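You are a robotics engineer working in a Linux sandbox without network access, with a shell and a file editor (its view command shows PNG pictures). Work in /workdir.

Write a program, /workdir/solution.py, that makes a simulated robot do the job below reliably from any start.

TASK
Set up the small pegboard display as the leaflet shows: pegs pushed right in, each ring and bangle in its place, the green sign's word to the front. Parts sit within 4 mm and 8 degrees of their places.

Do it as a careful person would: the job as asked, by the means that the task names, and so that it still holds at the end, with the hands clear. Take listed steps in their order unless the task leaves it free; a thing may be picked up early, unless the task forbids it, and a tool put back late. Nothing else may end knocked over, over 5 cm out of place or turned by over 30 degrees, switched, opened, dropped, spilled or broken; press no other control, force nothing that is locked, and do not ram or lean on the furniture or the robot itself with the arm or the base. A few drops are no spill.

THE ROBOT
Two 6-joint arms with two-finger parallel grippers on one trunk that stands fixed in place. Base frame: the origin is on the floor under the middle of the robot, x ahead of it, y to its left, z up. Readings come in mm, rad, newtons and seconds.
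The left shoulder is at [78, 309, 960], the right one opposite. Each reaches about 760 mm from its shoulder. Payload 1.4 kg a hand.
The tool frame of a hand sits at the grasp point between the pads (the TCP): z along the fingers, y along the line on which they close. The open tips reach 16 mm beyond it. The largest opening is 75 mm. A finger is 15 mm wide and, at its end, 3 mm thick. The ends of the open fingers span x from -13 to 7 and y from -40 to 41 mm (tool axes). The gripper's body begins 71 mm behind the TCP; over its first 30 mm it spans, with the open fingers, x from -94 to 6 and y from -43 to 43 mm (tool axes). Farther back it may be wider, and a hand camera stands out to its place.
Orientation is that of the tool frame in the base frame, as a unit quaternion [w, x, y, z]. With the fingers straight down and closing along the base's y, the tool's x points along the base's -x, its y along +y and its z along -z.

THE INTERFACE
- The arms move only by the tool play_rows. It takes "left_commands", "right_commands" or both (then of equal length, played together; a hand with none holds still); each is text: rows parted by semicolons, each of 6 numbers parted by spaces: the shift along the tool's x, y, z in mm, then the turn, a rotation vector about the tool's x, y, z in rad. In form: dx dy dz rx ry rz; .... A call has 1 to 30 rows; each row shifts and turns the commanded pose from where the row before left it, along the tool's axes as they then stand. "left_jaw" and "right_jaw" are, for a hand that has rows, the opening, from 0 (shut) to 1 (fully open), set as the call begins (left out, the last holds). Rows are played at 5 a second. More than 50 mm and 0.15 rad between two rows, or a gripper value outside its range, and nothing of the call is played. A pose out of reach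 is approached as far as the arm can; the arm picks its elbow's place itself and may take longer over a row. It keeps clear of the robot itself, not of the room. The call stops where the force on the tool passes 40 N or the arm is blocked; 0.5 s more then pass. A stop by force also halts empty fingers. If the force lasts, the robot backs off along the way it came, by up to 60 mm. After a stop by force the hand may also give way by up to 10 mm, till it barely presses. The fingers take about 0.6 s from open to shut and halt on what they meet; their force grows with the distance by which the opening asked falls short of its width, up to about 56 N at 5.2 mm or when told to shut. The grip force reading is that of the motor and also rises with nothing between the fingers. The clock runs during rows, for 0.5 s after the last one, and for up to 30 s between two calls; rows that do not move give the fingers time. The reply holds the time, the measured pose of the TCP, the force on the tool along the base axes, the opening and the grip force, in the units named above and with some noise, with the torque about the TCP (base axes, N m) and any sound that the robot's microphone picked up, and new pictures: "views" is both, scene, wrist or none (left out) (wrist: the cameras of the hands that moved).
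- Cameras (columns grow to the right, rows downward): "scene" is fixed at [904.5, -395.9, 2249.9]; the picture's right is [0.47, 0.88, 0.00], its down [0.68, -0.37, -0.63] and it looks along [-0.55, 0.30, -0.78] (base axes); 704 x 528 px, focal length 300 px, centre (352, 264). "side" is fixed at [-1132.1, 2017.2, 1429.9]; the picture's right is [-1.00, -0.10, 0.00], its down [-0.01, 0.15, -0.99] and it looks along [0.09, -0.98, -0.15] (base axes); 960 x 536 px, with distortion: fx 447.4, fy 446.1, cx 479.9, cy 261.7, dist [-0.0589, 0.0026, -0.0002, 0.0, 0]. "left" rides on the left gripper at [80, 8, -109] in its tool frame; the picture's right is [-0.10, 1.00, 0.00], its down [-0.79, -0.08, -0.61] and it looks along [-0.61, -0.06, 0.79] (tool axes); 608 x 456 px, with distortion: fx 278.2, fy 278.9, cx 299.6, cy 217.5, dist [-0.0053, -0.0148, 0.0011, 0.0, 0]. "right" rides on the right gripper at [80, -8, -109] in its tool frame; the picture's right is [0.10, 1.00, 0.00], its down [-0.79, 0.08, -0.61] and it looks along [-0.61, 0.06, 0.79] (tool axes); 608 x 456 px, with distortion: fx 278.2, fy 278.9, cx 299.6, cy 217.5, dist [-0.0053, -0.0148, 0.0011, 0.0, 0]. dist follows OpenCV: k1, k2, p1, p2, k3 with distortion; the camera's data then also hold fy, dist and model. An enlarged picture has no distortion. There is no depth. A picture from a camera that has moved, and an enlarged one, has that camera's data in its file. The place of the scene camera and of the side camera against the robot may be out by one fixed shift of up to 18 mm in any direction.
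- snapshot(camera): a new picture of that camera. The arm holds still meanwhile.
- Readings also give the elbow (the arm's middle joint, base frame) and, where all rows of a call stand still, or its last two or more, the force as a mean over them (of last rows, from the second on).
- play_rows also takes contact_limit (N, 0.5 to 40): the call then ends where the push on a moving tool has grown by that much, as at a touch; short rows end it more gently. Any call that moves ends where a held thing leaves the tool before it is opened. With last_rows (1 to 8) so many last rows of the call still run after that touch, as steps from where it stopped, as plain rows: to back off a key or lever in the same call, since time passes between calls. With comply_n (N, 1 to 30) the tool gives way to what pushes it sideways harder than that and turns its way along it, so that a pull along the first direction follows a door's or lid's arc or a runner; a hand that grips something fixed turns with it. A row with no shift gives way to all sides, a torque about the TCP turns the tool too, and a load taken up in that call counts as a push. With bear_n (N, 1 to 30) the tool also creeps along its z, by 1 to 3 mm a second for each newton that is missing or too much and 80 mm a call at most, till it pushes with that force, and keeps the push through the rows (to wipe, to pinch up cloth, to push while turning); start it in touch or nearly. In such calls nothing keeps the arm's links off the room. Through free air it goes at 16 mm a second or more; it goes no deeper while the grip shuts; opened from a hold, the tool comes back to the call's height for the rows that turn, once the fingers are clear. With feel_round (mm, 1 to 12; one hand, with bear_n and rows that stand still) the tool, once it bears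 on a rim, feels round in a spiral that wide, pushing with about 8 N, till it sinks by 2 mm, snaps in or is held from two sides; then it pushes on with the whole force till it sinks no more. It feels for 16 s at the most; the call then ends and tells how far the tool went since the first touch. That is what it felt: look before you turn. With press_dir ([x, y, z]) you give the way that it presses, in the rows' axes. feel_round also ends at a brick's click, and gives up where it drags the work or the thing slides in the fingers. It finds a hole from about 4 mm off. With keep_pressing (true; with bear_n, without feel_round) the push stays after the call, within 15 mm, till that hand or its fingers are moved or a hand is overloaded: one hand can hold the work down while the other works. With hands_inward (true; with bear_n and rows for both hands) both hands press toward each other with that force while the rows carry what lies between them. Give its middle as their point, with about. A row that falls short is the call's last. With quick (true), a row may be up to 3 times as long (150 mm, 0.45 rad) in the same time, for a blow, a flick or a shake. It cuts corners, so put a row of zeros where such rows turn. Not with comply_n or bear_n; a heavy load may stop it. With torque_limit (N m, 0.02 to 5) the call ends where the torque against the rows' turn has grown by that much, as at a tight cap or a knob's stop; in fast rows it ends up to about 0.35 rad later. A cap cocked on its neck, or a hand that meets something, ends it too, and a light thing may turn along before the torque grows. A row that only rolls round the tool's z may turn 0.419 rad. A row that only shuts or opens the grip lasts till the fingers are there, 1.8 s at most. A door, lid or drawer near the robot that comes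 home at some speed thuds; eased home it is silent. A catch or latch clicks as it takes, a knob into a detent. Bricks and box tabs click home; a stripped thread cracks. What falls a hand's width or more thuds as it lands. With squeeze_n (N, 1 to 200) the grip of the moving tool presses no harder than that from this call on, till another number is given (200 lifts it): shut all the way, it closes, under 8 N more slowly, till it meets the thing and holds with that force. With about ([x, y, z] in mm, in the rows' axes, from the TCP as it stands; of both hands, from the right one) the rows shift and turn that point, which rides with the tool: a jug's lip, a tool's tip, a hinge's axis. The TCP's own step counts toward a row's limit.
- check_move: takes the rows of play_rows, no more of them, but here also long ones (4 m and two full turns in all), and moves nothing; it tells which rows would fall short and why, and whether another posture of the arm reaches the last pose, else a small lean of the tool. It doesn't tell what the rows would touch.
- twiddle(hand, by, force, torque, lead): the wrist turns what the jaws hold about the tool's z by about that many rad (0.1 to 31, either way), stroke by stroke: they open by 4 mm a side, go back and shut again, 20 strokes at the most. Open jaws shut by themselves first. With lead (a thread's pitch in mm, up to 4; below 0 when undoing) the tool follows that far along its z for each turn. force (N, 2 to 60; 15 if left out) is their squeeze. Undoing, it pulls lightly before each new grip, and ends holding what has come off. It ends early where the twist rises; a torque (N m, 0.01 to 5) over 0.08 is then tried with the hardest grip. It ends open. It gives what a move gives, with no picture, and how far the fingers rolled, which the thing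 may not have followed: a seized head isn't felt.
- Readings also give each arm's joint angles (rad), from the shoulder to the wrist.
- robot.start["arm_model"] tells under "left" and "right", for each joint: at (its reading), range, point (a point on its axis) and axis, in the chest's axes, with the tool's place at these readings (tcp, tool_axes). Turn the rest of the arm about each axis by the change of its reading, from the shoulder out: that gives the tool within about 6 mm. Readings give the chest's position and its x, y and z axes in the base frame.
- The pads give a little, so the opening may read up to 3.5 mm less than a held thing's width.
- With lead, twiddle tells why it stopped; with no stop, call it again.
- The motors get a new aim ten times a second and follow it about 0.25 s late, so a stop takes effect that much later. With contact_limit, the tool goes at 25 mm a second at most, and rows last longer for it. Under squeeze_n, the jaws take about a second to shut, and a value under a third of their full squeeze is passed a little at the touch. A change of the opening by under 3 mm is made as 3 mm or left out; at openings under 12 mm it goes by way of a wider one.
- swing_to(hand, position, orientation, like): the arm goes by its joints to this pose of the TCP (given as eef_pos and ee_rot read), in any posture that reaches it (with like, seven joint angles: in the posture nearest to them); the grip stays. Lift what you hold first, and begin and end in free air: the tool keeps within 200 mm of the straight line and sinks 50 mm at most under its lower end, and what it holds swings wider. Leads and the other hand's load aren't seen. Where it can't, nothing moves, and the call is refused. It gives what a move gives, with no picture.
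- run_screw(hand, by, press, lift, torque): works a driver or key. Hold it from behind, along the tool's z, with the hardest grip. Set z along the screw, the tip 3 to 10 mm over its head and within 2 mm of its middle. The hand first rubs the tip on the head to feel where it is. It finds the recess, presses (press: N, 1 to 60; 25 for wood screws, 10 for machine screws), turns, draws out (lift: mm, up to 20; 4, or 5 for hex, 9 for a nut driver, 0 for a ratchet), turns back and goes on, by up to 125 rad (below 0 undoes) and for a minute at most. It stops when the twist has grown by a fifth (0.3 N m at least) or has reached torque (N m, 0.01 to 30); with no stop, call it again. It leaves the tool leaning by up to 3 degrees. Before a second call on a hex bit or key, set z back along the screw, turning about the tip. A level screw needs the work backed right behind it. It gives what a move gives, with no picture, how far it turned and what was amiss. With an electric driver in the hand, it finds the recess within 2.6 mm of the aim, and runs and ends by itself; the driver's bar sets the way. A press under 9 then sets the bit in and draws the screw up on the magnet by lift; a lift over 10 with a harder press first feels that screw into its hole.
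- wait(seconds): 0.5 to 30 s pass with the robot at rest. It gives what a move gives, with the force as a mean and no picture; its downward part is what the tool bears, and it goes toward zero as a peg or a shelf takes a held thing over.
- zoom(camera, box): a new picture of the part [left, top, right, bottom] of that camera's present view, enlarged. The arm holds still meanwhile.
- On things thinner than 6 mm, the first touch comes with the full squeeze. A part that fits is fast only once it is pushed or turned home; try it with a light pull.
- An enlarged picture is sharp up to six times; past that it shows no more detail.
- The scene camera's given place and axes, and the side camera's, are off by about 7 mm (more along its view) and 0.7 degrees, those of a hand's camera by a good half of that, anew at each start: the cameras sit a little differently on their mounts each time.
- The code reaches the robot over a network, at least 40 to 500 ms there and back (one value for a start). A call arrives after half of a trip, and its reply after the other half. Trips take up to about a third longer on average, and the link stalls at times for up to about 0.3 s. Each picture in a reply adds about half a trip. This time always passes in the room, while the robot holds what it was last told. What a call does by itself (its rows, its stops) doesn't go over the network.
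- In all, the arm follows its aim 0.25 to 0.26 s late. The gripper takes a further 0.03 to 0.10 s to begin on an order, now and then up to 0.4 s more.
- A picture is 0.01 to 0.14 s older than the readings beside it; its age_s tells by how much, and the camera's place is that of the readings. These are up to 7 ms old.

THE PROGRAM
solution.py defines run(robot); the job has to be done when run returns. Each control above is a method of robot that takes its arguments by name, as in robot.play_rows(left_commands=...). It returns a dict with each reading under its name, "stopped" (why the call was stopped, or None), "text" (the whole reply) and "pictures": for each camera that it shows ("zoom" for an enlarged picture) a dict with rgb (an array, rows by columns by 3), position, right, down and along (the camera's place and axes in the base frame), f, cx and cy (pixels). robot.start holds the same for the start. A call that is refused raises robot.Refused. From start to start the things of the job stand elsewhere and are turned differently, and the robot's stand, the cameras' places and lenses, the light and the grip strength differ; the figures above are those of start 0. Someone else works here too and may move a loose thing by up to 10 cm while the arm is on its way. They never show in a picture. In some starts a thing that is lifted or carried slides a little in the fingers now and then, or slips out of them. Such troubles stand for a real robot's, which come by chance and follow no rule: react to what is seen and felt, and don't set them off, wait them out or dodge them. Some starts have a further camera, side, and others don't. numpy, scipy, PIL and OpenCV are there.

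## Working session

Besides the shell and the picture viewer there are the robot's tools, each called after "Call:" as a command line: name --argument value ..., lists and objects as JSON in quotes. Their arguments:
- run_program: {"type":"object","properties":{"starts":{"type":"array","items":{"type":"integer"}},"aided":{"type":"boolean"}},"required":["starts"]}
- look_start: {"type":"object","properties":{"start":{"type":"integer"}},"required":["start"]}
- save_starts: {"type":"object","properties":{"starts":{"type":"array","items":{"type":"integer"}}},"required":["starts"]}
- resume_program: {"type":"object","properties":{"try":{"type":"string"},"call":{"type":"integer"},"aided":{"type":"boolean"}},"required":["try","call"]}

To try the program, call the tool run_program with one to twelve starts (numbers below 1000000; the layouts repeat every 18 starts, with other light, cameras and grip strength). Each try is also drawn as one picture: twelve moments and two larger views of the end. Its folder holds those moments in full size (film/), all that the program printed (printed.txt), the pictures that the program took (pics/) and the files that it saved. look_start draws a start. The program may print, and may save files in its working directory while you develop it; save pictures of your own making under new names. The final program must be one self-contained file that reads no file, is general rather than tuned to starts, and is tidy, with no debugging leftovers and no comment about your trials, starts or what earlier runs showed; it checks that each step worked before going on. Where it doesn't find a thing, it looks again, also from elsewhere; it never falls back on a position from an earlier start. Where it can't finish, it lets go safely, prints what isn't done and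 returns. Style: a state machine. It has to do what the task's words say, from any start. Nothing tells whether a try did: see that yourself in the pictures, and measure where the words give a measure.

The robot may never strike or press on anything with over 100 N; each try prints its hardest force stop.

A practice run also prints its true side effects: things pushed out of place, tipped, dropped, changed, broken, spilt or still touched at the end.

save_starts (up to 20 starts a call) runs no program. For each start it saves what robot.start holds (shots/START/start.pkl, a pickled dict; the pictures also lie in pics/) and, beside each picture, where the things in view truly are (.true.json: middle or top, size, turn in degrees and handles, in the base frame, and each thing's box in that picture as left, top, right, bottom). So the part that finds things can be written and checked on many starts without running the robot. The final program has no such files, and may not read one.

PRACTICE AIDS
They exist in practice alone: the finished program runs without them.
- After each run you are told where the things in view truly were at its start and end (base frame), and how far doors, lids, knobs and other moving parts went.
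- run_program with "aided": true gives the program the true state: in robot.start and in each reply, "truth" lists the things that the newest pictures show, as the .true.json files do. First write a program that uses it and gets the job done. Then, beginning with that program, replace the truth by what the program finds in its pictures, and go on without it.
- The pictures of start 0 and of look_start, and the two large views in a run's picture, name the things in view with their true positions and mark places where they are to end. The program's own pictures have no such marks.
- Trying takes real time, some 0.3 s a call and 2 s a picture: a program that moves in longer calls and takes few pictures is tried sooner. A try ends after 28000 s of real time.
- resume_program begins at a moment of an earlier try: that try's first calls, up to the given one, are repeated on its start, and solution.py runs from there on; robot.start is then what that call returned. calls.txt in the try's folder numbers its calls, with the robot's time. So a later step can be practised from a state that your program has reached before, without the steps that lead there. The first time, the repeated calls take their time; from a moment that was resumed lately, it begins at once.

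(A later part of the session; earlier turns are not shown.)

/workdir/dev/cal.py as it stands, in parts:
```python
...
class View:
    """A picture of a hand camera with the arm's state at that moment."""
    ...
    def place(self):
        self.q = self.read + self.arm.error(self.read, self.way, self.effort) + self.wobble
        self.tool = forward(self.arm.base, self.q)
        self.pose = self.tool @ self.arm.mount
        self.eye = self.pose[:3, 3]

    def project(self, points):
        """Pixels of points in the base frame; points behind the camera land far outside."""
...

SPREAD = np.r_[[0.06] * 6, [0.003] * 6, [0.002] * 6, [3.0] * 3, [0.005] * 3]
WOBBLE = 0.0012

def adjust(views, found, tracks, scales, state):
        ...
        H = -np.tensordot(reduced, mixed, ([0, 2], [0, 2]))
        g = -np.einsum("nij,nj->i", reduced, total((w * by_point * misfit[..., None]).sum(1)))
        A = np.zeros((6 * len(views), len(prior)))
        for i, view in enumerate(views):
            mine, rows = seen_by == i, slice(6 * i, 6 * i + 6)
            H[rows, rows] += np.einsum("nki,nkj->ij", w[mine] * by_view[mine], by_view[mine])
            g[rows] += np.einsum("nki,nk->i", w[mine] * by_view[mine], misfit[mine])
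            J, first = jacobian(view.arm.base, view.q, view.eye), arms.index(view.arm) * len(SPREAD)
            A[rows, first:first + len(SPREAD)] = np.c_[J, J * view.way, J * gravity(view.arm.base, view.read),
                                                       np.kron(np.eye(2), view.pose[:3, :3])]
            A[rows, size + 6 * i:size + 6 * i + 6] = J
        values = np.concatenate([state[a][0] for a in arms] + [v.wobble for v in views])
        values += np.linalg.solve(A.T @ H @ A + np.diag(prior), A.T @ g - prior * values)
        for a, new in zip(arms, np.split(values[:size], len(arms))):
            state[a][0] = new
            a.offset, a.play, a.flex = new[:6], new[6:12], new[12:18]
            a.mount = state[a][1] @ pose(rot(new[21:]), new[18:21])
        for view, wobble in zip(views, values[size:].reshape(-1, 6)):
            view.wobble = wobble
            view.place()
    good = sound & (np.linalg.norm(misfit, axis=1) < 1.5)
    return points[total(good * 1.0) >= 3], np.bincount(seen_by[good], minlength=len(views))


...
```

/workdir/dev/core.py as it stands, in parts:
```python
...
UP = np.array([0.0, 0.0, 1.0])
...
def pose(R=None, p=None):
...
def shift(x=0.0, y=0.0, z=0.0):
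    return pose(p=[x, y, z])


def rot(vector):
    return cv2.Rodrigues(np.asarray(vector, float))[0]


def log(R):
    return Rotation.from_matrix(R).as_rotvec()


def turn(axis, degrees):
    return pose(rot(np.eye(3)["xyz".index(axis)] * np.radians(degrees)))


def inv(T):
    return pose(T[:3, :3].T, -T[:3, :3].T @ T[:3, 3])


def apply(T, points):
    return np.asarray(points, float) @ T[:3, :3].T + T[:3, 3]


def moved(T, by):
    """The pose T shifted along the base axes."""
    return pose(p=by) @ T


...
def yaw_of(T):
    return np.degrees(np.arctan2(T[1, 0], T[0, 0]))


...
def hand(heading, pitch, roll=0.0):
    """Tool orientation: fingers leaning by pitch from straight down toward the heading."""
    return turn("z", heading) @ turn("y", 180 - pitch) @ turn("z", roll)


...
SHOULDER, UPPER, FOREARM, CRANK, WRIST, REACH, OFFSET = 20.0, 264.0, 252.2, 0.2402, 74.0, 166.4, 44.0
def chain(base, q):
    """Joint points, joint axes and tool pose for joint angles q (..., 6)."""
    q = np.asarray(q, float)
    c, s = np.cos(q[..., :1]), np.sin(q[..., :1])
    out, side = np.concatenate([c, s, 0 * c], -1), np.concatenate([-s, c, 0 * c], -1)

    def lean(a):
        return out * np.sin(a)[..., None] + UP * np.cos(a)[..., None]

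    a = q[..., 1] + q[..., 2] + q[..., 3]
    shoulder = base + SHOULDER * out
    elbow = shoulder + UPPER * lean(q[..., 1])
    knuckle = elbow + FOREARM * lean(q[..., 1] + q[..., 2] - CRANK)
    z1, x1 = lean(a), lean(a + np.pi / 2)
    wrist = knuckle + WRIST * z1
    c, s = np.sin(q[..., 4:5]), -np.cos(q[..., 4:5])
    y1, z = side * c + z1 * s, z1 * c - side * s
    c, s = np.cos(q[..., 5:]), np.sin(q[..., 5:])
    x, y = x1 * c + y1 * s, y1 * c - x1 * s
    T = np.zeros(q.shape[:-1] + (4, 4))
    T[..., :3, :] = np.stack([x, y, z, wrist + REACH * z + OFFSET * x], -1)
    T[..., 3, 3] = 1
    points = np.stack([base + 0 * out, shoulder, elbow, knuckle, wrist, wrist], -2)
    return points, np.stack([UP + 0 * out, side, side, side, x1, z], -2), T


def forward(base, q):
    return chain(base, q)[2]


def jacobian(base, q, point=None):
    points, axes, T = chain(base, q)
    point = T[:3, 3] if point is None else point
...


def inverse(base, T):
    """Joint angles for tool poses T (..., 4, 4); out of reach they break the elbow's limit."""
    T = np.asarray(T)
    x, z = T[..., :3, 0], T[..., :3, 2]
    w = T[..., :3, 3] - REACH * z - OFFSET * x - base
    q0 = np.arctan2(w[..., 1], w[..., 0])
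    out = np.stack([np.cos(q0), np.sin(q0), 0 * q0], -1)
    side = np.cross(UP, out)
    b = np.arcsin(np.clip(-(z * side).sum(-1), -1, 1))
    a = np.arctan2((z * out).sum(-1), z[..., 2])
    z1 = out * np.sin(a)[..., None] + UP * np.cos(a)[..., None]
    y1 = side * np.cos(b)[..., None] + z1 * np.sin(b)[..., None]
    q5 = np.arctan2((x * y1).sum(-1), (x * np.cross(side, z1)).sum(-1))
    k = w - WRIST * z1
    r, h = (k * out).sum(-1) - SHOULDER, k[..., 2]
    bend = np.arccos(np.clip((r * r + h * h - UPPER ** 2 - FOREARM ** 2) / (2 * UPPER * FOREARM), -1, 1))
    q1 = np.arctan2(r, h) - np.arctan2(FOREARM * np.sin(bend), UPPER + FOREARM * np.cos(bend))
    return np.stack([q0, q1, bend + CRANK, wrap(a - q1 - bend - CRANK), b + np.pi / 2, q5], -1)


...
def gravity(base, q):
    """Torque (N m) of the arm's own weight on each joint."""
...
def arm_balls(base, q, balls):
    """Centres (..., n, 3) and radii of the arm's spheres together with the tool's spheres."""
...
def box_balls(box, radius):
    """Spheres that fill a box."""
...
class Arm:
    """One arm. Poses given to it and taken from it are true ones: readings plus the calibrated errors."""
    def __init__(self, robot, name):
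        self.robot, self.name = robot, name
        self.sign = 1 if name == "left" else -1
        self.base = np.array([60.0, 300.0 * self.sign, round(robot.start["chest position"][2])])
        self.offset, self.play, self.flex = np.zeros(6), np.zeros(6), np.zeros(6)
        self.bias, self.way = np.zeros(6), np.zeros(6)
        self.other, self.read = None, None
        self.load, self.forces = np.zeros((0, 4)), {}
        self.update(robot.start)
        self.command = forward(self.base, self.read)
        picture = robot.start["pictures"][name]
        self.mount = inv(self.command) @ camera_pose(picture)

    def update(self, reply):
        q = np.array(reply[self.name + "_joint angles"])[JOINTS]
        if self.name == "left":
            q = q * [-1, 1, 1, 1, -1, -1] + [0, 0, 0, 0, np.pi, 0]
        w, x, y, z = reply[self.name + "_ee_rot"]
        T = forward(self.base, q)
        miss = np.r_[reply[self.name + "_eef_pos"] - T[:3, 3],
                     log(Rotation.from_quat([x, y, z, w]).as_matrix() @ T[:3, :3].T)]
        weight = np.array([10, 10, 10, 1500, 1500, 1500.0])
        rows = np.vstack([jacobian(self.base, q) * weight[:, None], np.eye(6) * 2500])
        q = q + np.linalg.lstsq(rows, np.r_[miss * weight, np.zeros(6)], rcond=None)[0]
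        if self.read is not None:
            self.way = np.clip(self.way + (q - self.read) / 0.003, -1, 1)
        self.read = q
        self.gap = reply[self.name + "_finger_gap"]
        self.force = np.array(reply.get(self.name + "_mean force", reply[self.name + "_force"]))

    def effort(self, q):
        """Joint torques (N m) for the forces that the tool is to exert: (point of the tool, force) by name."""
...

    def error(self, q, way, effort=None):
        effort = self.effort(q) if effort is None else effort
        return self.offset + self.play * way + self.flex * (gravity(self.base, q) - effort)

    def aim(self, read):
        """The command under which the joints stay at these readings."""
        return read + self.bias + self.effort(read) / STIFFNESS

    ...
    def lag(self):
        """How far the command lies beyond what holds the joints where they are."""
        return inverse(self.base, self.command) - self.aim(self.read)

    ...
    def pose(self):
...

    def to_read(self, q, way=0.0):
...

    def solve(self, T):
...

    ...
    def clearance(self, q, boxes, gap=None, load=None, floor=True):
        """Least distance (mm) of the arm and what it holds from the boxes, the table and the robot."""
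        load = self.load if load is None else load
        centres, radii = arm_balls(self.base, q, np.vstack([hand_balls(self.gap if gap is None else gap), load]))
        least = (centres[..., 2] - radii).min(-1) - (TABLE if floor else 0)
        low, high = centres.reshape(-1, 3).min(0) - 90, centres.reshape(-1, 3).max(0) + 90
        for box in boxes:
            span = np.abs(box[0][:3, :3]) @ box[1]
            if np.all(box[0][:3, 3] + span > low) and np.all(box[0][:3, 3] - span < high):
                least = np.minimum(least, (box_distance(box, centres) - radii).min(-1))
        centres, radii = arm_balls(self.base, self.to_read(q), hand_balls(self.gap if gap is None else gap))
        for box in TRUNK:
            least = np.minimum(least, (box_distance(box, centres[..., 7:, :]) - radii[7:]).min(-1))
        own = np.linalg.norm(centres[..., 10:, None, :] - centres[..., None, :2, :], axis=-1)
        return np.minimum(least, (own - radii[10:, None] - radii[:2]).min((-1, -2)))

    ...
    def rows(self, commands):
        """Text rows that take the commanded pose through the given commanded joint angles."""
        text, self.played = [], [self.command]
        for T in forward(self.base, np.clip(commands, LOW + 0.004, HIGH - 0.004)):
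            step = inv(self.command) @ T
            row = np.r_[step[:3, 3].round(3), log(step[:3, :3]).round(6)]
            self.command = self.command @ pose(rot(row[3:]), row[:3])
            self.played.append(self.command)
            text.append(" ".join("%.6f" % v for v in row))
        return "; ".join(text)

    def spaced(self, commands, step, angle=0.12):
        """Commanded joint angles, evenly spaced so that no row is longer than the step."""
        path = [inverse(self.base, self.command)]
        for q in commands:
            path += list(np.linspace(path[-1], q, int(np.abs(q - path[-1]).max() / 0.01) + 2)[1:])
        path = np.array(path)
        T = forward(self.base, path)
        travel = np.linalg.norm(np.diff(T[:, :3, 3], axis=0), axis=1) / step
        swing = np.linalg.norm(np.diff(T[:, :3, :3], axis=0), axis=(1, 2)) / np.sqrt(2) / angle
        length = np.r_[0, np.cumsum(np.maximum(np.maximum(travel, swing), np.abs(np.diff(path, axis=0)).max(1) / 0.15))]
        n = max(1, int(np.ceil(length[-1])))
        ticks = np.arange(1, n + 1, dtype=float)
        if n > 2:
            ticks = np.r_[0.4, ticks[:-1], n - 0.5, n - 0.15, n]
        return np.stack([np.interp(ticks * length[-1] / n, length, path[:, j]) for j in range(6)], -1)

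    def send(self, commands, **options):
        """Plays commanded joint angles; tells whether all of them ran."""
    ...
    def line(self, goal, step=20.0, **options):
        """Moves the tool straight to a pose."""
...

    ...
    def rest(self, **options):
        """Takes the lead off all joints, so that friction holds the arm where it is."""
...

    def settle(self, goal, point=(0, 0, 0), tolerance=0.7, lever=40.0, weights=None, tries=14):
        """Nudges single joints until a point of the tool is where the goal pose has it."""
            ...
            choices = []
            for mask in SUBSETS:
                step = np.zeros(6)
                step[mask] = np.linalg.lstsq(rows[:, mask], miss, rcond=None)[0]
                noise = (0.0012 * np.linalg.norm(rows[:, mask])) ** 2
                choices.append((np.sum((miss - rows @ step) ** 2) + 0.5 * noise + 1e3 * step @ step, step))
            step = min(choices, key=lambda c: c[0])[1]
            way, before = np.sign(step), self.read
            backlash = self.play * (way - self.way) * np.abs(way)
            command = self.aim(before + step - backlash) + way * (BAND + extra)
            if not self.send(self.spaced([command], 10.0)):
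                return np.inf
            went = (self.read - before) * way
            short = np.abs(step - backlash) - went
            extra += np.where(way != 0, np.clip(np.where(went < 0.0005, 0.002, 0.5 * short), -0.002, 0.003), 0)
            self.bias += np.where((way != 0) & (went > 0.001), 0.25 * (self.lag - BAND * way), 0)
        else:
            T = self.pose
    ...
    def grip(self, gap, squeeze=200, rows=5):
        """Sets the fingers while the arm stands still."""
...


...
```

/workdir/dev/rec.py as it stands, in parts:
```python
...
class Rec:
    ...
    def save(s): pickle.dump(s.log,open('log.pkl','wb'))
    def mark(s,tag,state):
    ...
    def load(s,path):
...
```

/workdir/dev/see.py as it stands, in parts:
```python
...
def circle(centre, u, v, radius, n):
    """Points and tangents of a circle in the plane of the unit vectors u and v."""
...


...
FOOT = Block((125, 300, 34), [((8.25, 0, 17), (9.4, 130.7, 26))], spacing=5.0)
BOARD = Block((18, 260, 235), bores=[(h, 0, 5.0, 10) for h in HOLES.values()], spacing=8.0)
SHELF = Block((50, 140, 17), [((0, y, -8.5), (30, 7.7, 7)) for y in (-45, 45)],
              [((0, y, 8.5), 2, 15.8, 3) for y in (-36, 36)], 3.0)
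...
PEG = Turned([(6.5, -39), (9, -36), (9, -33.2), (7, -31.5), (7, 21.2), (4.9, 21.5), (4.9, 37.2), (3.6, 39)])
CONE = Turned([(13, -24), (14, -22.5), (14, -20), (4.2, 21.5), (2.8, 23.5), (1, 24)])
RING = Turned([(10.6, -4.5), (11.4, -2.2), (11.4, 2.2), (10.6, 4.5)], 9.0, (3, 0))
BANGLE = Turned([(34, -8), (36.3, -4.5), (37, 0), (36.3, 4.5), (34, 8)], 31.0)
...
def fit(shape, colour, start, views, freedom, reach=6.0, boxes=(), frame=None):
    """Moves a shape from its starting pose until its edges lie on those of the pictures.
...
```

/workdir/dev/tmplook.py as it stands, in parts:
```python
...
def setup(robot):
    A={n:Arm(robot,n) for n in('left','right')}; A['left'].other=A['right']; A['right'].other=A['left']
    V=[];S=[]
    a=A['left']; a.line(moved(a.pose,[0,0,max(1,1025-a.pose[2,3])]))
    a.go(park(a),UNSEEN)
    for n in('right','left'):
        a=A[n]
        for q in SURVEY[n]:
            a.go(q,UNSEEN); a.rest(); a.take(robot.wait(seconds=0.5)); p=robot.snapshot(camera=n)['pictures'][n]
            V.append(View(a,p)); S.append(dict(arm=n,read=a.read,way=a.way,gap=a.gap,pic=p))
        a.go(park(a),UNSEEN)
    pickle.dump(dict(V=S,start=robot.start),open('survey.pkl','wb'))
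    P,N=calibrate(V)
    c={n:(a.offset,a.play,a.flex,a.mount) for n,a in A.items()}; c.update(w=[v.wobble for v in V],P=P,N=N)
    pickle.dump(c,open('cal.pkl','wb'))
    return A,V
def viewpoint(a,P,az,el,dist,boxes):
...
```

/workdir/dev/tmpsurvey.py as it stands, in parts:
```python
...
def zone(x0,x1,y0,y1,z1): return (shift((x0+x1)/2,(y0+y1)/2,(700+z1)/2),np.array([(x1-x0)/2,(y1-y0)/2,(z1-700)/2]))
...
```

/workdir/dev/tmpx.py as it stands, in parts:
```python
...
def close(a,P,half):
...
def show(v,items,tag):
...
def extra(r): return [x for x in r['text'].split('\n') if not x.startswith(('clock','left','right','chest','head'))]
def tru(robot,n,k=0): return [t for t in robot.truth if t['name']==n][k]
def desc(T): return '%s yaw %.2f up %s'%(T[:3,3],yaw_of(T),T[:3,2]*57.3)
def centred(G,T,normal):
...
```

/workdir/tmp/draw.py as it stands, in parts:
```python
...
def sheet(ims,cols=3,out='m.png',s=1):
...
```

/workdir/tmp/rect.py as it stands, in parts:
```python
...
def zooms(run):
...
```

```bash
cd /workdir
python - <<'E'
s=open('dev/core.py').read()
s=s.replace('''    """Joint points, joint axes and tool pose for joint angles q (..., 6)."""''','''    """Joint points, joint axes and tool pose for joint angles q (..., 6) of an arm with this base pose."""''')
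s=s.replace("    shoulder = base + SHOULDER * out\n","    shoulder = SHOULDER * out\n")
s=s.replace('''    points = np.stack([base + 0 * out, shoulder, elbow, knuckle, wrist, wrist], -2)
    return points, np.stack([UP + 0 * out, side, side, side, x1, z], -2), T''','''    points = np.stack([0 * out, shoulder, elbow, knuckle, wrist, wrist], -2)
    return apply(base, points), np.stack([UP + 0 * out, side, side, side, x1, z], -2) @ base[:3, :3].T, base @ T''')
s=s.replace("    T = np.asarray(T)\n    x, z","    T = inv(base) @ T\n    x, z").replace("OFFSET * x - base","OFFSET * x")
s=s.replace('''        self.base = np.array([60.0, 300.0 * self.sign, round(robot.start["chest position"][2])])
''','''        self.base = self.stand = shift(60.0, 300.0 * self.sign, round(robot.start["chest position"][2]))
''')
s=s.replace("self.command = forward(self.base, self.read)","self.command = forward(self.stand, self.read)")
s=s.replace("        T = forward(self.base, q)\n        miss","        T = forward(self.stand, q)\n        miss").replace("jacobian(self.base, q) * weight","jacobian(self.stand, q) * weight")
s=s.replace("inverse(self.base, self.command)","inverse(self.stand, self.command)")
s=s.replace("arm_balls(self.base, self.to_read(q)","arm_balls(self.stand, self.to_read(q)")
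s=s.replace("for T in forward(self.base, np.clip","for T in forward(self.stand, np.clip")
s=s.replace("        T = forward(self.base, path)\n","        T = forward(self.stand, path)\n")
open('dev/core.py','w').write(s)
s=open('dev/cal.py').read()
s=s.replace("SPREAD = np.r_[[0.06] * 6, [0.003] * 6, [0.002] * 6, [3.0] * 3, [0.005] * 3]\nWOBBLE = 0.0012",
'''USUAL_PLAY = np.array([-2.0, 0, 0, 0, 0, 0]) / 1000
USUAL_FLEX = np.array([0, 0.9, 0.4, 4.5, 10.0, 2.0]) / 1000
SPREAD = np.r_[[0.05] * 6, [0.0007] * 6, np.array([0.1, 0.3, 0.4, 1.5, 3, 3]) / 1000,
               [3.0, 3.0, 5.0], [0.006] * 3, [8.0] * 3, [0.012] * 2]
WOBBLE = 0.001''')
s=s.replace('''            A[rows, first:first + len(SPREAD)] = np.c_[J, J * view.way, J * gravity(view.arm.base, view.read),
                                                       np.kron(np.eye(2), view.pose[:3, :3])]''','''            tilt = np.vstack([np.cross(np.eye(3)[:2], view.eye - view.arm.base[:3, 3]).T, np.eye(3, 2)])
            A[rows, first:first + len(SPREAD)] = np.c_[J, J * view.way, J * gravity(view.arm.base, view.read),
                                                       np.kron(np.eye(2), view.pose[:3, :3]), np.eye(6, 3), tilt]''')
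s=s.replace('''            a.offset, a.play, a.flex = new[:6], new[6:12], new[12:18]
            a.mount = state[a][1] @ pose(rot(new[21:]), new[18:21])''','''            a.offset, a.play, a.flex = new[:6], USUAL_PLAY + new[6:12], USUAL_FLEX + new[12:18]
            a.mount = state[a][1] @ pose(rot(new[21:24]), new[18:21])
            a.base = a.stand @ pose(rot(np.r_[new[27:], 0]), new[24:27])''')
open('dev/cal.py','w').write(s)
for f in('tmp/ld.py','dev/tmplook.py'):
    s=open(f).read()
    s=s.replace("a.offset,a.play,a.flex,a.mount","a.offset,a.play,a.flex,a.mount,a.base")
    s=s.replace("'\\n    wob'","'base',(inv(a.stand)@a.base)[:3,3],np.degrees(log(a.base[:3,:3])),'\\n    wob'")
    open(f,'w').write(s)
E
grep -n "self.base" dev/core.py; cd tmp; time python ld.py ../runs/020_start11 ../runs/014_start8 ../runs/011_start0 ../runs/011_start10 ../runs/012_start21 ../runs/013_start21 | grep -v '^  {'
```

```text
222:        self.base = self.stand = shift(60.0, 300.0 * self.sign, round(robot.start["chest position"][2]))
251:        points, axes, T = chain(self.base, q)
259:        return self.offset + self.play * way + self.flex * (gravity(self.base, q) - effort)
276:        return forward(self.base, self.q)
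282:        return inverse(self.base, T)
291:        centres, radii = arm_balls(self.base, q, np.vstack([hand_balls(self.gap if gap is None else gap), load]))
307:        mine, r = arm_balls(self.base, q, np.vstack([hand_balls(self.gap if gap is None else gap), load]))
330:                if upright is not None and np.any(forward(self.base, q)[:, 2, :3] @ upright < 0.77):
453:            rows = scale @ jacobian(self.base, self.q, here)
../runs/020_start11 14 832 [379 155 255 218 257 323 375 229 161 197 188 134 269 258 408 400 141 347 356 243 371 116 464 394]
  left [-2.01  0.5  -0.1  -0.66 -2.29  3.25] play [-2.35 -0.15  0.28 -0.22  0.11 -0.54] flex [0.   0.78 0.41 5.08 9.61 2.38] mount [ 3.99  0.35 -7.93] [ 0.1  -0.23 -0.12] base [-2.33 -1.85  1.37] [-0.33 -0.1   0.  ] 
    wob [0.34 0.34 0.28 0.3  0.49 0.51]
  right [-0.96  0.32 -0.13  4.23  0.98  0.61] play [-1.95 -0.17  0.37  0.7   0.11  0.43] flex [-0.    0.99  0.33  3.99 10.26  2.7 ] mount [-5.8   2.49  1.45] [ 0.18 -0.13 -0.16] base [ 2.03  1.82 -0.79] [0.25 0.08 0.  ] 
    wob [0.47 0.48 0.35 0.53 0.5  0.5 ]
../runs/014_start8 13 826 [400 171 237 312 213 330 262 209 193 182 239 231 272 221 238 352 225 263 257 202 279  93 480 355]
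  left [-0.81 -0.36  0.05 -4.11  0.48 -4.86] play [-1.82 -0.22  0.21 -0.22 -0.21 -0.37] flex [ 0.    0.85  0.38  5.52 13.72  1.05] mount [-1.22 -0.6   5.11] [-0.29 -0.05 -0.11] base [-1.11  3.15 -0.  ] [0.1  0.22 0.  ] 
    wob [0.45 0.37 0.21 0.4  0.6  0.58]
  right [-0.55 -0.06  0.22 -2.21  0.45  1.51] play [-2.   -0.01  0.24  0.12 -0.57 -0.01] flex [ 0.    0.99  0.29  4.63 10.96  2.88] mount [ 3.93 -0.91 -3.06] [-0.32 -0.28 -0.17] base [ 0.95 -3.1   0.34] [-0.09 -0.24  0.  ] 
    wob [0.45 0.34 0.44 0.51 0.4  0.4 ]
../runs/011_start0 12 345 [239  65 132 115  94 111 196 131  76 103  49  95 159 118 120 178 151 210 125 202 126  72 244 109]
  left [-0.92  0.35  0.2   1.38 -0.72  0.82] play [-1.84  0.08 -0.01  0.07 -0.27  0.24] flex [ 0.    0.8   0.43  4.81 10.52  1.89] mount [ 0.6  -2.8  -0.63] [-0.07  0.12  0.21] base [-1.73  1.25  1.43] [-0.16 -0.26  0.  ] 
    wob [0.45 0.3  0.24 0.4  0.26 0.23]
  right [-1.41 -0.23 -0.33  4.68 -2.62  0.3 ] play [-2.82 -1.11 -0.03 -0.21 -0.13  0.17] flex [ 0.    1.25  0.18  5.4  13.64  1.59] mount [-2.2  -1.3   2.39] [-0.11 -0.01  0.05] base [ 1.65 -1.36 -0.74] [0.08 0.24 0.  ] 
    wob [0.55 0.53 0.58 0.46 0.56 0.48]
../runs/011_start10 13 401 [247  54 116 179  83 101 217 161  67 134  82  88 161 142 152 193 168 228 134 251 155  71 235 119]
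  left [ 0.74  0.82 -0.17  0.22  0.09  0.69] play [-2.1   0.06  0.08  0.08 -0.08  0.06] flex [-0.    0.75  0.36  4.26 10.94  2.33] mount [ 3.1   0.26 -0.56] [ 0.29 -0.09 -0.06] base [ 0.83  1.04 -0.35] [-0.07 -0.05  0.  ] 
    wob [0.29 0.34 0.26 0.36 0.35 0.39]
  right [ 0.44  0.34  0.01 -2.02 -0.61  3.05] play [-1.87  0.12 -0.04  0.34 -0.31 -0.16] flex [-0.    0.9   0.4   5.08 12.37  2.68] mount [ 0.7   4.31 -2.96] [-0.33 -0.01 -0.11] base [-0.91 -1.05  1.13] [0.13 0.02 0.  ] 
    wob [0.62 0.43 0.34 0.33 0.4  0.52]
../runs/012_start21 16 645 [242 142 161 233 198 190 275 185  76 136  57 126 397 328 215 202 367 270 223 279 139 106 300 257]
  left [ 0.37 -0.12  0.03  0.16  1.81  2.26] play [-1.95 -0.05 -0.05 -0.02 -0.17 -0.42] flex [-0.    0.79  0.46  4.92 12.12  1.79] mount [0.33 0.2  5.37] [0.03 0.24 0.22] base [ 0.3  -0.13  0.62] [-0.02  0.24  0.  ] 
    wob [0.49 0.36 0.25 0.41 0.32 0.5 ]
  right [ 0.17  0.49 -0.46  0.95  0.85 -0.3 ] play [-2.17  0.13 -0.02  0.39 -0.24  0.04] flex [ 0.    0.85  0.39  4.85 12.01  1.97] mount [-2.17  0.3   1.25] [-0.32  0.09  0.06] base [-0.44  0.19  0.02] [ 0.   -0.26  0.  ] 
    wob [0.42 0.3  0.22 0.31 0.45 0.38]
../runs/013_start21 15 651 [255 145 165 243 194 171 281 186  75 143  62 133 397 330 229 193 329 243 208 246 129  92 275 259]
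  left [ 0.37 -0.16  0.11  0.16  1.82  2.21] play [-1.51 -0.08  0.06  0.23 -0.12  0.07] flex [-0.    0.81  0.43  4.79 12.75  1.6 ] mount [0.41 0.37 5.06] [0.03 0.23 0.2 ] base [ 0.31 -0.2   0.62] [0.02 0.18 0.  ] 
    wob [0.52 0.45 0.22 0.48 0.42 0.44]
  right [ 0.2   0.5  -0.51  0.9   0.83 -0.23] play [-1.93 -0.04  0.11  0.26 -0.2   0.01] flex [-0.    0.85  0.48  5.25 10.68  2.37] mount [-2.05  0.15  1.07] [-0.33  0.09  0.07] base [-0.47  0.26  0.09] [-0.04 -0.21  0.  ] 
    wob [0.39 0.26 0.31 0.25 0.31 0.28]
real	1m23.671s
user	1m27.401s
sys	0m15.232s
```

```bash
cd /workdir/tmp; cat > diag4.py <<'E'
from draw import *
D=pickle.load(open('diag_free.pkl','rb')); A,V,_,_,_=load('../runs/020_start11')
M=np.array([forward(a.base,q+a.error(q,w))@a.mount for a,q,w in zip([A[('right','left')[k]] for k in D['arm']],D['read'],D['way'])]); C=D['poses']; m=D['cnt']>60
def res(p,k):
    T=pose(rot(p[3:6]),p[:3])@C[k]; T[:,:3,3]=(T[:,:3,3]-[400,0,800])*(1+p[6])+[400,0,800]
    w=Rotation.from_matrix(T[:,:3,:3]@M[k,:3,:3].transpose(0,2,1)).as_rotvec(); d=T[:,:3,3]-M[k,:3,3]
    return np.c_[d,w*300,d+np.cross(w,M[k,:3,2]*150)]
p=least_squares(lambda p:res(p,m)[:,:6].ravel(),np.zeros(7),loss='soft_l1').x; print(p[6]*1000)
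for k in(0,1):
  for nm,s in(('survey',np.arange(96)<24),('other',np.arange(96)>=24)):
    r=res(p,m&s&(D['arm']==k)); print(k,nm,r.mean(0),r.std(0),np.abs(r[:,6:]).max(0))
ims=[]
for run,cal in(('021_start11','020_start11'),('013_start21','013_start21')):
    A,V,_,_,_=load('../runs/'+cal)
    for z in pickle.load(open('../runs/%s/zooms.pkl'%run,'rb')):
        if z['tag']!='fingers' or 30<z['gap']<60: continue
        a=A[z['arm']]; a.read,a.way,a.gap=z['read'],z['way'],z['gap']; v=View(a,z['pic']); im=(255*(v.rgb[...,::-1]/255.)**.6).astype(np.uint8)
        for s in(-1,1):
            for x,zz in((6,16),(-7,16),(6,0),(6,-16)):
                u=v.project(apply(v.tool,[x,s*a.gap/2,zz])); cv2.circle(im,(int(u[0]*8),int(u[1]*8)),12,(0,0,255),-1,cv2.LINE_AA,3)
        ims.append(im)
sheet(ims,4,s=.7)
E
python diag4.py
```

```text
2.0534539787194497
0 survey [-0.21  0.19  0.02 -0.17 -0.1  -0.29 -0.1   0.07  0.02] [0.89 0.92 0.51 0.6  0.65 0.49 0.65 0.67 0.51] [1.49 1.57 0.92]
0 other [ 0.1  -0.02  0.13 -0.07 -0.1  -0.05  0.16 -0.12  0.13] [1.   0.81 1.36 1.48 1.95 0.81 0.77 0.77 1.48] [2.33 1.88 4.38]
1 survey [-0.35 -0.32  0.03  0.27 -0.15  0.01 -0.24 -0.21 -0.  ] [0.68 0.47 0.38 0.33 0.48 0.25 0.58 0.37 0.35] [1.26 0.67 0.81]
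1 other [ 0.02  0.2  -0.03  0.08 -0.02 -0.12  0.05  0.17 -0.14] [0.76 0.73 0.81 0.5  1.12 0.66 0.52 0.57 0.58] [1.16 1.61 1.83]
```

View /workdir/tmp/m.png

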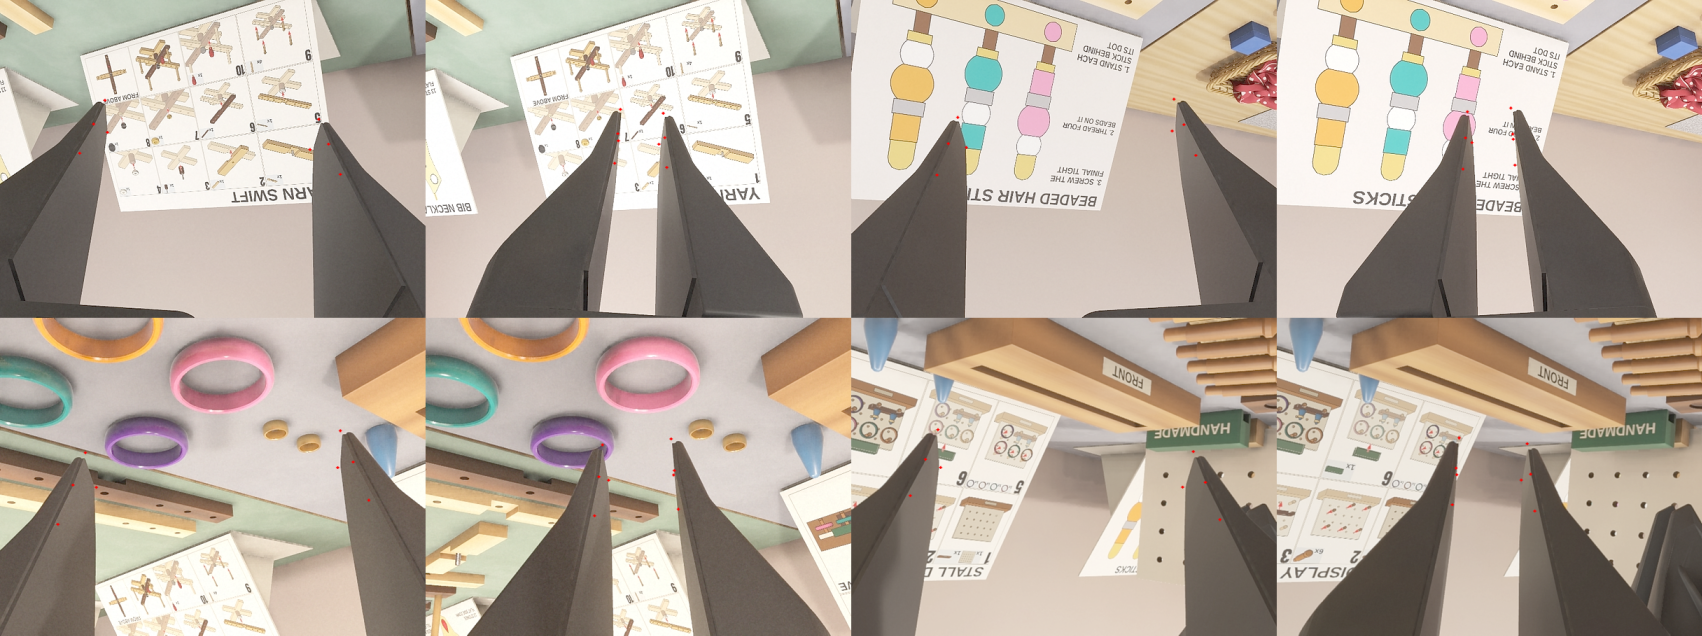

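```bash
cd /workdir/tmp; cat > diag5.py <<'E'
from ld import *
D=pickle.load(open('diag_free.pkl','rb'))
def grav(base,q,c):
    points,axes,T=chain(base,q); tool=T[...,:3,3]+c[0]*T[...,:3,0]+c[1]*T[...,:3,2]
    mid=[(points[...,i,:]+points[...,i+1,:])/2 for i in range(1,5)]+[tool]; mid[3]=mid[3]+c[2]*axes[...,4,:]; tq=np.zeros(q.shape)
    for last,(m,p) in enumerate(zip((1.2,1.0,.45,.4,.7),mid),1): tq+=(np.cross(p[...,None,:]-points,-9.81e-3*m*UP)*axes).sum(-1)*(np.arange(6)<=last)
    return tq
def res(x,mode):
    out=[]
    for k,n in enumerate(('right','left')):
        m=(D['arm']==k)&(D['cnt']>60); q=np.array(D['read'])[m]; way=np.array(D['way'])[m]; C=D['poses'][m]; y=x[17*k:17*k+17]; s=x[34:]
        base=shift(60,-300+600*k,960)@pose(rot(np.r_[y[15:17],0]),y[12:15]); G=grav(base,q,np.array([-30,-100,0])+s[18:21])
        t=np.clip((G/np.array([1,1,.5,.11,.075,.055])-way*(mode>1))*[3,1,1][min(mode,2)]*3,-1,1) if mode!=1 else np.tanh(G/0.03)
        if mode==0: t=0*t
        T=forward(base,q+y[:6]+s[:6]*way+s[6:12]*G+s[12:18]*t)@D['mount'][n]@pose(rot(y[9:12]),y[6:9])
        out.append(np.c_[(C[:,:3,3]-[400,0,800])*(1+s[21])+[400,0,800]-T[:,:3,3],300*Rotation.from_matrix(C[:,:3,:3]@T[:,:3,:3].transpose(0,2,1)).as_rotvec()])
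    return np.vstack(out)
sc=np.r_[np.tile(np.r_[[.1]*6,[8]*3,[.01]*3,[20]*3,[.02]*2],2),[.01]*18,[20]*3,.005]
for mode in(0,1,2):
    r=least_squares(lambda y:np.r_[res(y*sc,mode).ravel()/.4,y],np.zeros(len(sc)),loss='soft_l1'); x=r.x*sc; s=x[34:]
    print(mode,round(r.cost),res(x,mode).std(0),'\n play',s[:6]*1e3,'flex',s[6:12]*1e3,'back',s[12:18]*1e3,s[18:21],s[21]*1e3,x[6:9],x[23:26])
E
python diag5.py
```

```text
0 414 [0.85 0.75 0.96 0.9  1.25 0.62] 
 play [-1.95 -0.26 -0.01 -0.47 -0.17 -0.28] flex [-3.31  0.95  0.41  4.54 12.36 -4.61] back [ 0.  0. -0.  0.  0. -0.] [-4.7  -0.44 -9.05] 1.3685475894042476 [1.81 4.15 4.5 ] [-0.4   2.   -8.56]
1 372 [0.78 0.79 0.94 0.73 1.   0.58] 
 play [-2.1  -0.04  0.12 -0.56 -0.23 -0.41] flex [-1.15  0.84  0.22  3.78  4.97 -0.08] back [-0.31  5.73  0.02  2.4   2.23 -2.78] [-13.17  -8.35  -6.75] 1.5432277618521948 [1.76 4.16 4.56] [-0.4   1.95 -8.5 ]
2 368 [0.76 0.77 0.89 0.76 0.97 0.57] 
 play [-1.81  0.01  0.12 -0.25 -0.11 -0.2 ] flex [-3.36  0.79  0.27  2.83  3.51 -9.15] back [0.25 6.31 0.01 1.79 1.77 0.24] [ -4.07  48.5  -12.37] 1.5722525297702639 [1.76 4.11 4.55] [-0.47  1.95 -8.55]
```

```bash
cd /workdir; python - <<'E'
s=open('dev/core.py').read()
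old=s[s.index("    def error(self"):s.index("    def aim(")]
new='''    def strain(self, q, way, effort=None):
        """The side of its backlash that each joint lies on, and the torque on it."""
        torque = gravity(self.base, q) - (self.effort(q) if effort is None else effort)
        return np.clip(torque / [0.1, 0.1, 0.1, 0.03, 0.03, 0.03] - way, -1, 1), torque

    def error(self, q, way, effort=None):
        side, torque = self.strain(q, way, effort)
        return self.offset + self.play * side + self.flex * torque

'''
s=s.replace(old,new)
s=s.replace("            backlash = self.play * (way - self.way) * np.abs(way)\n","            backlash = self.error(before, np.where(way == 0, self.way, way)) - self.error(before, self.way)\n")
open('dev/core.py','w').write(s)
s=open('dev/cal.py').read()
s=s.replace('''USUAL_PLAY = np.array([-2.0, 0, 0, 0, 0, 0]) / 1000
USUAL_FLEX = np.array([0, 0.9, 0.4, 4.5, 10.0, 2.0]) / 1000
SPREAD = np.r_[[0.05] * 6, [0.0007] * 6, np.array([0.1, 0.3, 0.4, 1.5, 3, 3]) / 1000,''','''USUAL_PLAY = 0.002
USUAL_FLEX = np.array([0.8, 0.85, 0.4, 3.0, 3.5, 3.0]) / 1000
SPREAD = np.r_[[0.05] * 6, [0.0005] * 6, np.array([0.1, 0.2, 0.3, 0.7, 0.7, 0.7]) / 1000,''')
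s=s.replace("[8.0] * 3, [0.012] * 2]","[4.0] * 3, [0.006] * 2]")
s=s.replace('''            A[rows, first:first + len(SPREAD)] = np.c_[J, J * view.way, J * gravity(view.arm.base, view.read),
                                                       np.kron''','''            side, torque = view.arm.strain(view.read, view.way, view.effort)
            A[rows, first:first + len(SPREAD)] = np.c_[J, J * side, J * torque,
                                                       np.kron''')
open('dev/cal.py','w').write(s)
E
cd tmp; python ld.py ../runs/020_start11 | grep -v '^  {'; python diag4.py; (python ld.py ../runs/014_start8 ../runs/011_start0 ../runs/011_start10 ../runs/012_start21 ../runs/013_start21 ../runs/011_start8 > /dev/null &)
```

```text
../runs/020_start11 13 829 [379 156 254 220 257 323 376 229 160 199 189 132 266 257 408 400 139 352 359 243 370 116 467 394]
  left [-2.31  0.38 -0.21 -0.72 -2.27  3.28] play [2.52 2.   2.   1.76 1.45 1.26] flex [0.8  0.77 0.41 3.28 3.49 2.95] mount [ 4.11  0.35 -7.92] [ 0.1  -0.23 -0.12] base [-0.69 -1.74  0.99] [-0.29 -0.09  0.  ] 
    wob [0.46 0.39 0.4  0.44 0.68 0.71]
  right [-1.24  0.28 -0.2   4.08  0.96  0.58] play [1.98 2.17 2.   1.9  1.83 1.17] flex [0.8  0.78 0.41 2.99 3.6  2.96] mount [-5.93  2.57  1.59] [ 0.2  -0.11 -0.15] base [ 0.62  1.74 -0.85] [0.22 0.08 0.  ] 
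    wob [0.42 0.4  0.27 0.51 0.64 0.59]
2.3723334090860018
0 survey [-0.17  0.25  0.04 -0.27 -0.07 -0.29 -0.09  0.08  0.01] [0.89 0.91 0.47 0.64 0.56 0.56 0.71 0.61 0.4 ] [1.74 1.29 0.71]
0 other [ 0.1   0.04  0.16  0.11 -0.04 -0.22  0.1  -0.06  0.18] [1.07 0.83 1.38 1.33 1.75 0.79 0.86 0.78 1.39] [2.49 2.11 4.03]
1 survey [-0.4  -0.32  0.02  0.27 -0.17  0.05 -0.28 -0.2  -0.04] [0.65 0.54 0.39 0.37 0.49 0.28 0.56 0.47 0.36] [1.1  0.83 0.74]
1 other [ 0.06  0.09 -0.04 -0.   -0.03 -0.04  0.09  0.08 -0.18] [0.76 0.75 0.82 0.52 1.17 0.64 0.52 0.6  0.59] [1.17 1.49 1.67]
```

```bash
cd /workdir; cat >> dev/tmpx.py <<'E'
SH={'display foot':(FOOT,turn('z',90)),'small pegboard':(BOARD,turn('z',90)),'ring shelf':(SHELF,turn('z',90)),'display peg':(PEG,turn('z',90)@turn('y',90)),'ring cone':(CONE,np.eye(4)),'wide band ring':(RING,np.eye(4)),'resin bangle':(BANGLE,np.eye(4))}
def true_pose(t): return moved(turn('z',t['yaw'])@SH[t['name']][1],t['centre'])
def align(robot,A,V):
    "practice only: puts the calibrated frame onto the true one"
    def shove(L):
        for a in A.values(): a.base=L@a.base
        for v in V: v.place()
    t=tru(robot,'display foot'); T=true_pose(t)
    f=max([fit(FOOT,None,moved(T,[x,y,0]),V,(10,10,5,1,1,3),14) for x in(-10,10) for y in(-10,10)],key=lambda f:f.support); shove(T@inv(f.pose))
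    src=[];dst=[]
    for t in robot.truth:
        f=fit(SH[t['name']][0],None,true_pose(t),V,(5,5,5,2,2,2),5)
        if f.support>.6: src.append(f.pose[:3,3]); dst.append(np.array(t['centre'])+[0,0,.5*(t['name'] in('ring shelf','wide band ring','small pegboard'))])
    src=np.array(src);dst=np.array(dst); R=Rotation.align_vectors(dst-dst.mean(0),src-src.mean(0))[0].as_matrix(); L=pose(R,dst.mean(0)-R@src.mean(0)); shove(L)
    print('aligned',len(src),np.std(apply(L,src)-dst,0))
E
cat > solution.py <<'E'
import sys,re; sys.path.insert(0,'/workdir/dev')
from tmpx import *
def run(robot):
  robot=Rec(robot); O={}
  try:
    A,V=setup(robot); align(robot,A,V); robot.mark('cal',(A,V))
    def guess(n,k=0): return true_pose(tru(robot,n,k))
    F=fit(FOOT,None,guess('display foot'),V,(5,5,1,.3,.3,2),4).pose
    f=fit(BOARD,None,guess('small pegboard'),V,(5,5,1,1,4,2),10); Bd=f.pose; print(desc(F),desc(Bd),f.support,f.spread)
    B=[zone(130,1200,-1000,1000,795),(Bd,BOARD.half)]
    a=A['left']; r=A['right']
    G=Bd@shift(0,20,117.5-14)@hand(-90,50)
    a.grip(60); a.go(moved(G,[0,0,55]),B); a.line(moved(G,[0,0,35]))
    a.line(G); print(a.settle(G,tolerance=1.5)); a.grip(0,rows=8); print('gap',a.gap,a.reply['left_gripper_force'])
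    G=a.pose; H=centred(G,Bd,0); a.forces['weight']=(H[:3,3],np.array([0,0,5.7])); a.load=box_balls((H,BOARD.half),15)
    a.line(moved(G,[0,0,75]))
    goal=F@shift(8.25,0,17-26+117.5); B=[zone(130,1200,-1000,1000,790)]
    a.go(moved(goal,[0,0,60])@inv(H),B,step=25,upright=H[:3,2],margin=8); a.line(moved(goal,[0,0,45])@inv(H))
    print(desc(a.pose@H),tru(robot,'small pegboard'),tru(robot,'display foot'),a.lag*1000,a.bias*1000,a.force)
    B+=[(a.pose@H,BOARD.half)]; vs=[]
    for az,el,d in((80,25,300),(20,25,330)):
        q=viewpoint(r,apply(F,[8,-40,30]),az,el,d,B); r.go(q,B); vs.append(close(r,apply(F,[8,-40,50]),130))
    f=fit(FOOT,None,guess('display foot'),vs,(5,5,1,.2,.2,2),4,[(a.pose@H,BOARD.half)]); F=f.pose; print(desc(F),f.support,f.spread)
    f=fit(BOARD,None,a.pose@H,vs,(5,5,5,2,2,2),4); print(desc(f.pose),f.support,f.spread)
    for v in vs: show(v,[(FOOT,F),(BOARD,f.pose)],'hover')
    robot.mark('hover',(A,V,F,H,inv(a.pose)@f.pose))
  finally:
    robot.save(); pickle.dump(O,open('O.pkl','wb'))
E
```

```text
(no output)
```

Call:
run_program --starts '[11]' --aided true

```text
start 11: the program ran to its end; ended at 214 s after 116 calls; force stops 0; side effects: show board is still touched; picture: runs/022_start11/film.png
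truly, at the start (base frame, mm): display foot middle [450.0, 3.0, 757.0], turned -82.0 degrees; small pegboard middle [411.0, 299.0, 865.0], turned -1.0 degrees; display peg middle [274.0, 115.0, 759.0], turned -80.0 degrees; display peg middle [281.0, 77.0, 759.0], turned -80.0 degrees; display peg middle [287.0, 42.0, 759.0], turned -80.0 degrees; display peg middle [293.0, 6.0, 759.0], turned -80.0 degrees; display peg middle [299.0, -29.0, 759.0], turned -80.0 degrees; display peg middle [305.0, -65.0, 759.0], turned -80.0 degrees; ring shelf middle [329.0, 209.0, 748.0], turned 176.0 degrees; ring cone middle [557.0, -225.0, 764.0], turned -105.0 degrees; wide band ring middle [506.0, -228.0, 744.0], turned -66.0 degrees; ring cone middle [440.0, -259.0, 764.0], turned -94.0 degrees; wide band ring middle [421.0, -189.0, 744.0], turned -80.0 degrees; resin bangle middle [321.0, -277.0, 748.0], turned -101.0 degrees; resin bangle middle [210.0, -152.0, 748.0], turned -103.0 degrees; resin bangle middle [209.0, -289.0, 748.0], turned -86.0 degrees
truly, at the end (base frame, mm): display foot middle [450.0, 3.0, 757.0], turned -82.0 degrees; small pegboard middle [459.0, 3.0, 913.0], turned -83.0 degrees; display peg middle [274.0, 115.0, 759.0], turned -80.0 degrees; display peg middle [281.0, 77.0, 759.0], turned -80.0 degrees; display peg middle [287.0, 42.0, 759.0], turned -80.0 degrees; display peg middle [293.0, 6.0, 759.0], turned -80.0 degrees; display peg middle [299.0, -29.0, 759.0], turned -80.0 degrees; display peg middle [305.0, -65.0, 759.0], turned -80.0 degrees; ring shelf middle [329.0, 209.0, 748.0], turned 176.0 degrees; ring cone middle [557.0, -225.0, 764.0], turned -105.0 degrees; wide band ring middle [506.0, -228.0, 744.0], turned -66.0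 degrees; ring cone middle [440.0, -259.0, 764.0], turned -94.0 degrees; wide band ring middle [421.0, -189.0, 744.0], turned -80.0 degrees; resin bangle middle [321.0, -277.0, 748.0], turned -101.0 degrees; resin bangle middle [210.0, -152.0, 748.0], turned -103.0 degrees; resin bangle middle [209.0, -289.0, 748.0], turned -86.0 degrees
aligned 16 [0.53 0.4  0.43]
MARK cal 100
[450.39   2.99 756.3 ] yaw 7.50 up [ 0.71  0.02 57.3 ] [411.7  298.83 865.46] yaw 88.98 up [ 0.23 -0.19 57.3 ] 0.9378254211332312 [0.08 0.07 0.08 0.05 0.05 0.05]
1.4452941126568633
gap 17.8 58.0
[459.68   2.48 912.7 ] yaw 7.20 up [ 0.44  0.32 57.3 ] {'name': 'small pegboard', 'centre': [460.0, 3.0, 914.0], 'size': [260.0, 18.0, 235.0], 'yaw': -82.0, 'tilt': 0, 'foot_top_z': [796.0, 1032.0]} {'name': 'display foot', 'centre': [450.0, 3.0, 757.0], 'size': [300.0, 125.0, 34.0], 'yaw': -82.0, 'tilt': 0, 'foot_top_z': [740.0, 774.0]} [ -1.61  15.58   7.93 -11.74 -12.72   4.62] [-2.2   3.69 -4.55  9.1  -7.96  5.18] [ 1.5  0.  -2.2]
[449.4    2.67 757.99] yaw 7.74 up [ 0.32  0.01 57.3 ] 0.7188679245283018 [0.09 0.14 0.1  0.05 0.09 0.05]
[459.86   2.7  913.07] yaw 7.38 up [ 0.42  0.27 57.3 ] 0.9557109557109557 [0.16 0.11 0.08 0.06 0.12 0.05]
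MARK hover 116
```

```bash
cd /workdir
cat > solution.py <<'E'
import sys,re; sys.path.insert(0,'/workdir/dev')
from tmpx import *
def run(robot):
  robot=Rec(robot); A,V,F,H0,H=robot.load('/workdir/runs/022_start11/mark_hover.pkl'); a=A['left']; r=A['right']
  try:
    F=moved(turn('z',yaw_of(F)),[F[0,3],F[1,3],757.3]); vx=np.array([-9,130,-117.5]); corner=np.array([8.25-9.3,130.7,17]); tip=apply(H,vx)
    def at(d,al,be): return F@pose(p=corner+d)@turn('x',-al)@turn('y',-be)@pose(p=-vx)@inv(H)
    def rep(tag):
        T=inv(F)@a.pose@H; t=tru(robot,'small pegboard'); f=tru(robot,'display foot')
        print(tag,apply(T,vx)-corner,np.degrees(log(T[:3,:3])),'F',a.force,'lag',(a.lag*1000).round(0),t['centre'],t['tilt'],t['foot_top_z'],f['centre'],extra(a.reply))
    G=at([4,-5,8],3,10); a.line(G); print(a.settle(G,tip,1.5,100)); rep('hover')
    a.line(at([4,-5,-8],3,10),step=3,learn=0); rep('down')
    a.forces['press']=(tip,F[:3,:3]@[-1.5,1.5,-1.5]); a.send(a.spaced([a.aim(a.to_read(a.solve(at([0,0,-8],3,10))))],3)); rep('side')
    for d,al,be in((-9,3,7),(-11,3,4),(-13,3,2),(-14,3,0),(-15,2,0),(-17,1,0),(-22,0,0),(-30,0,0)):
        a.send(a.spaced([a.aim(a.to_read(a.solve(at([0,0,d],al,be))))],4)); rep((d,al,be))
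    a.forces['press']=(tip,np.array([0,0,0.])); a.send(a.spaced([a.aim(a.to_read(a.solve(at([0,0,-40],0,0))))],4)); rep('end')
    a.forces={'press':(np.zeros(3),np.array([0,0,-15.]))}; a.rest(); rep('press')
    a.forces={}; a.rest(); rep('free'); show(close(r,apply(F,[8,-40,50]),130),[],'in')
    robot.mark('in',(A,V,F,H))
  finally:
    robot.save()
E
```

```text
(no output)
```

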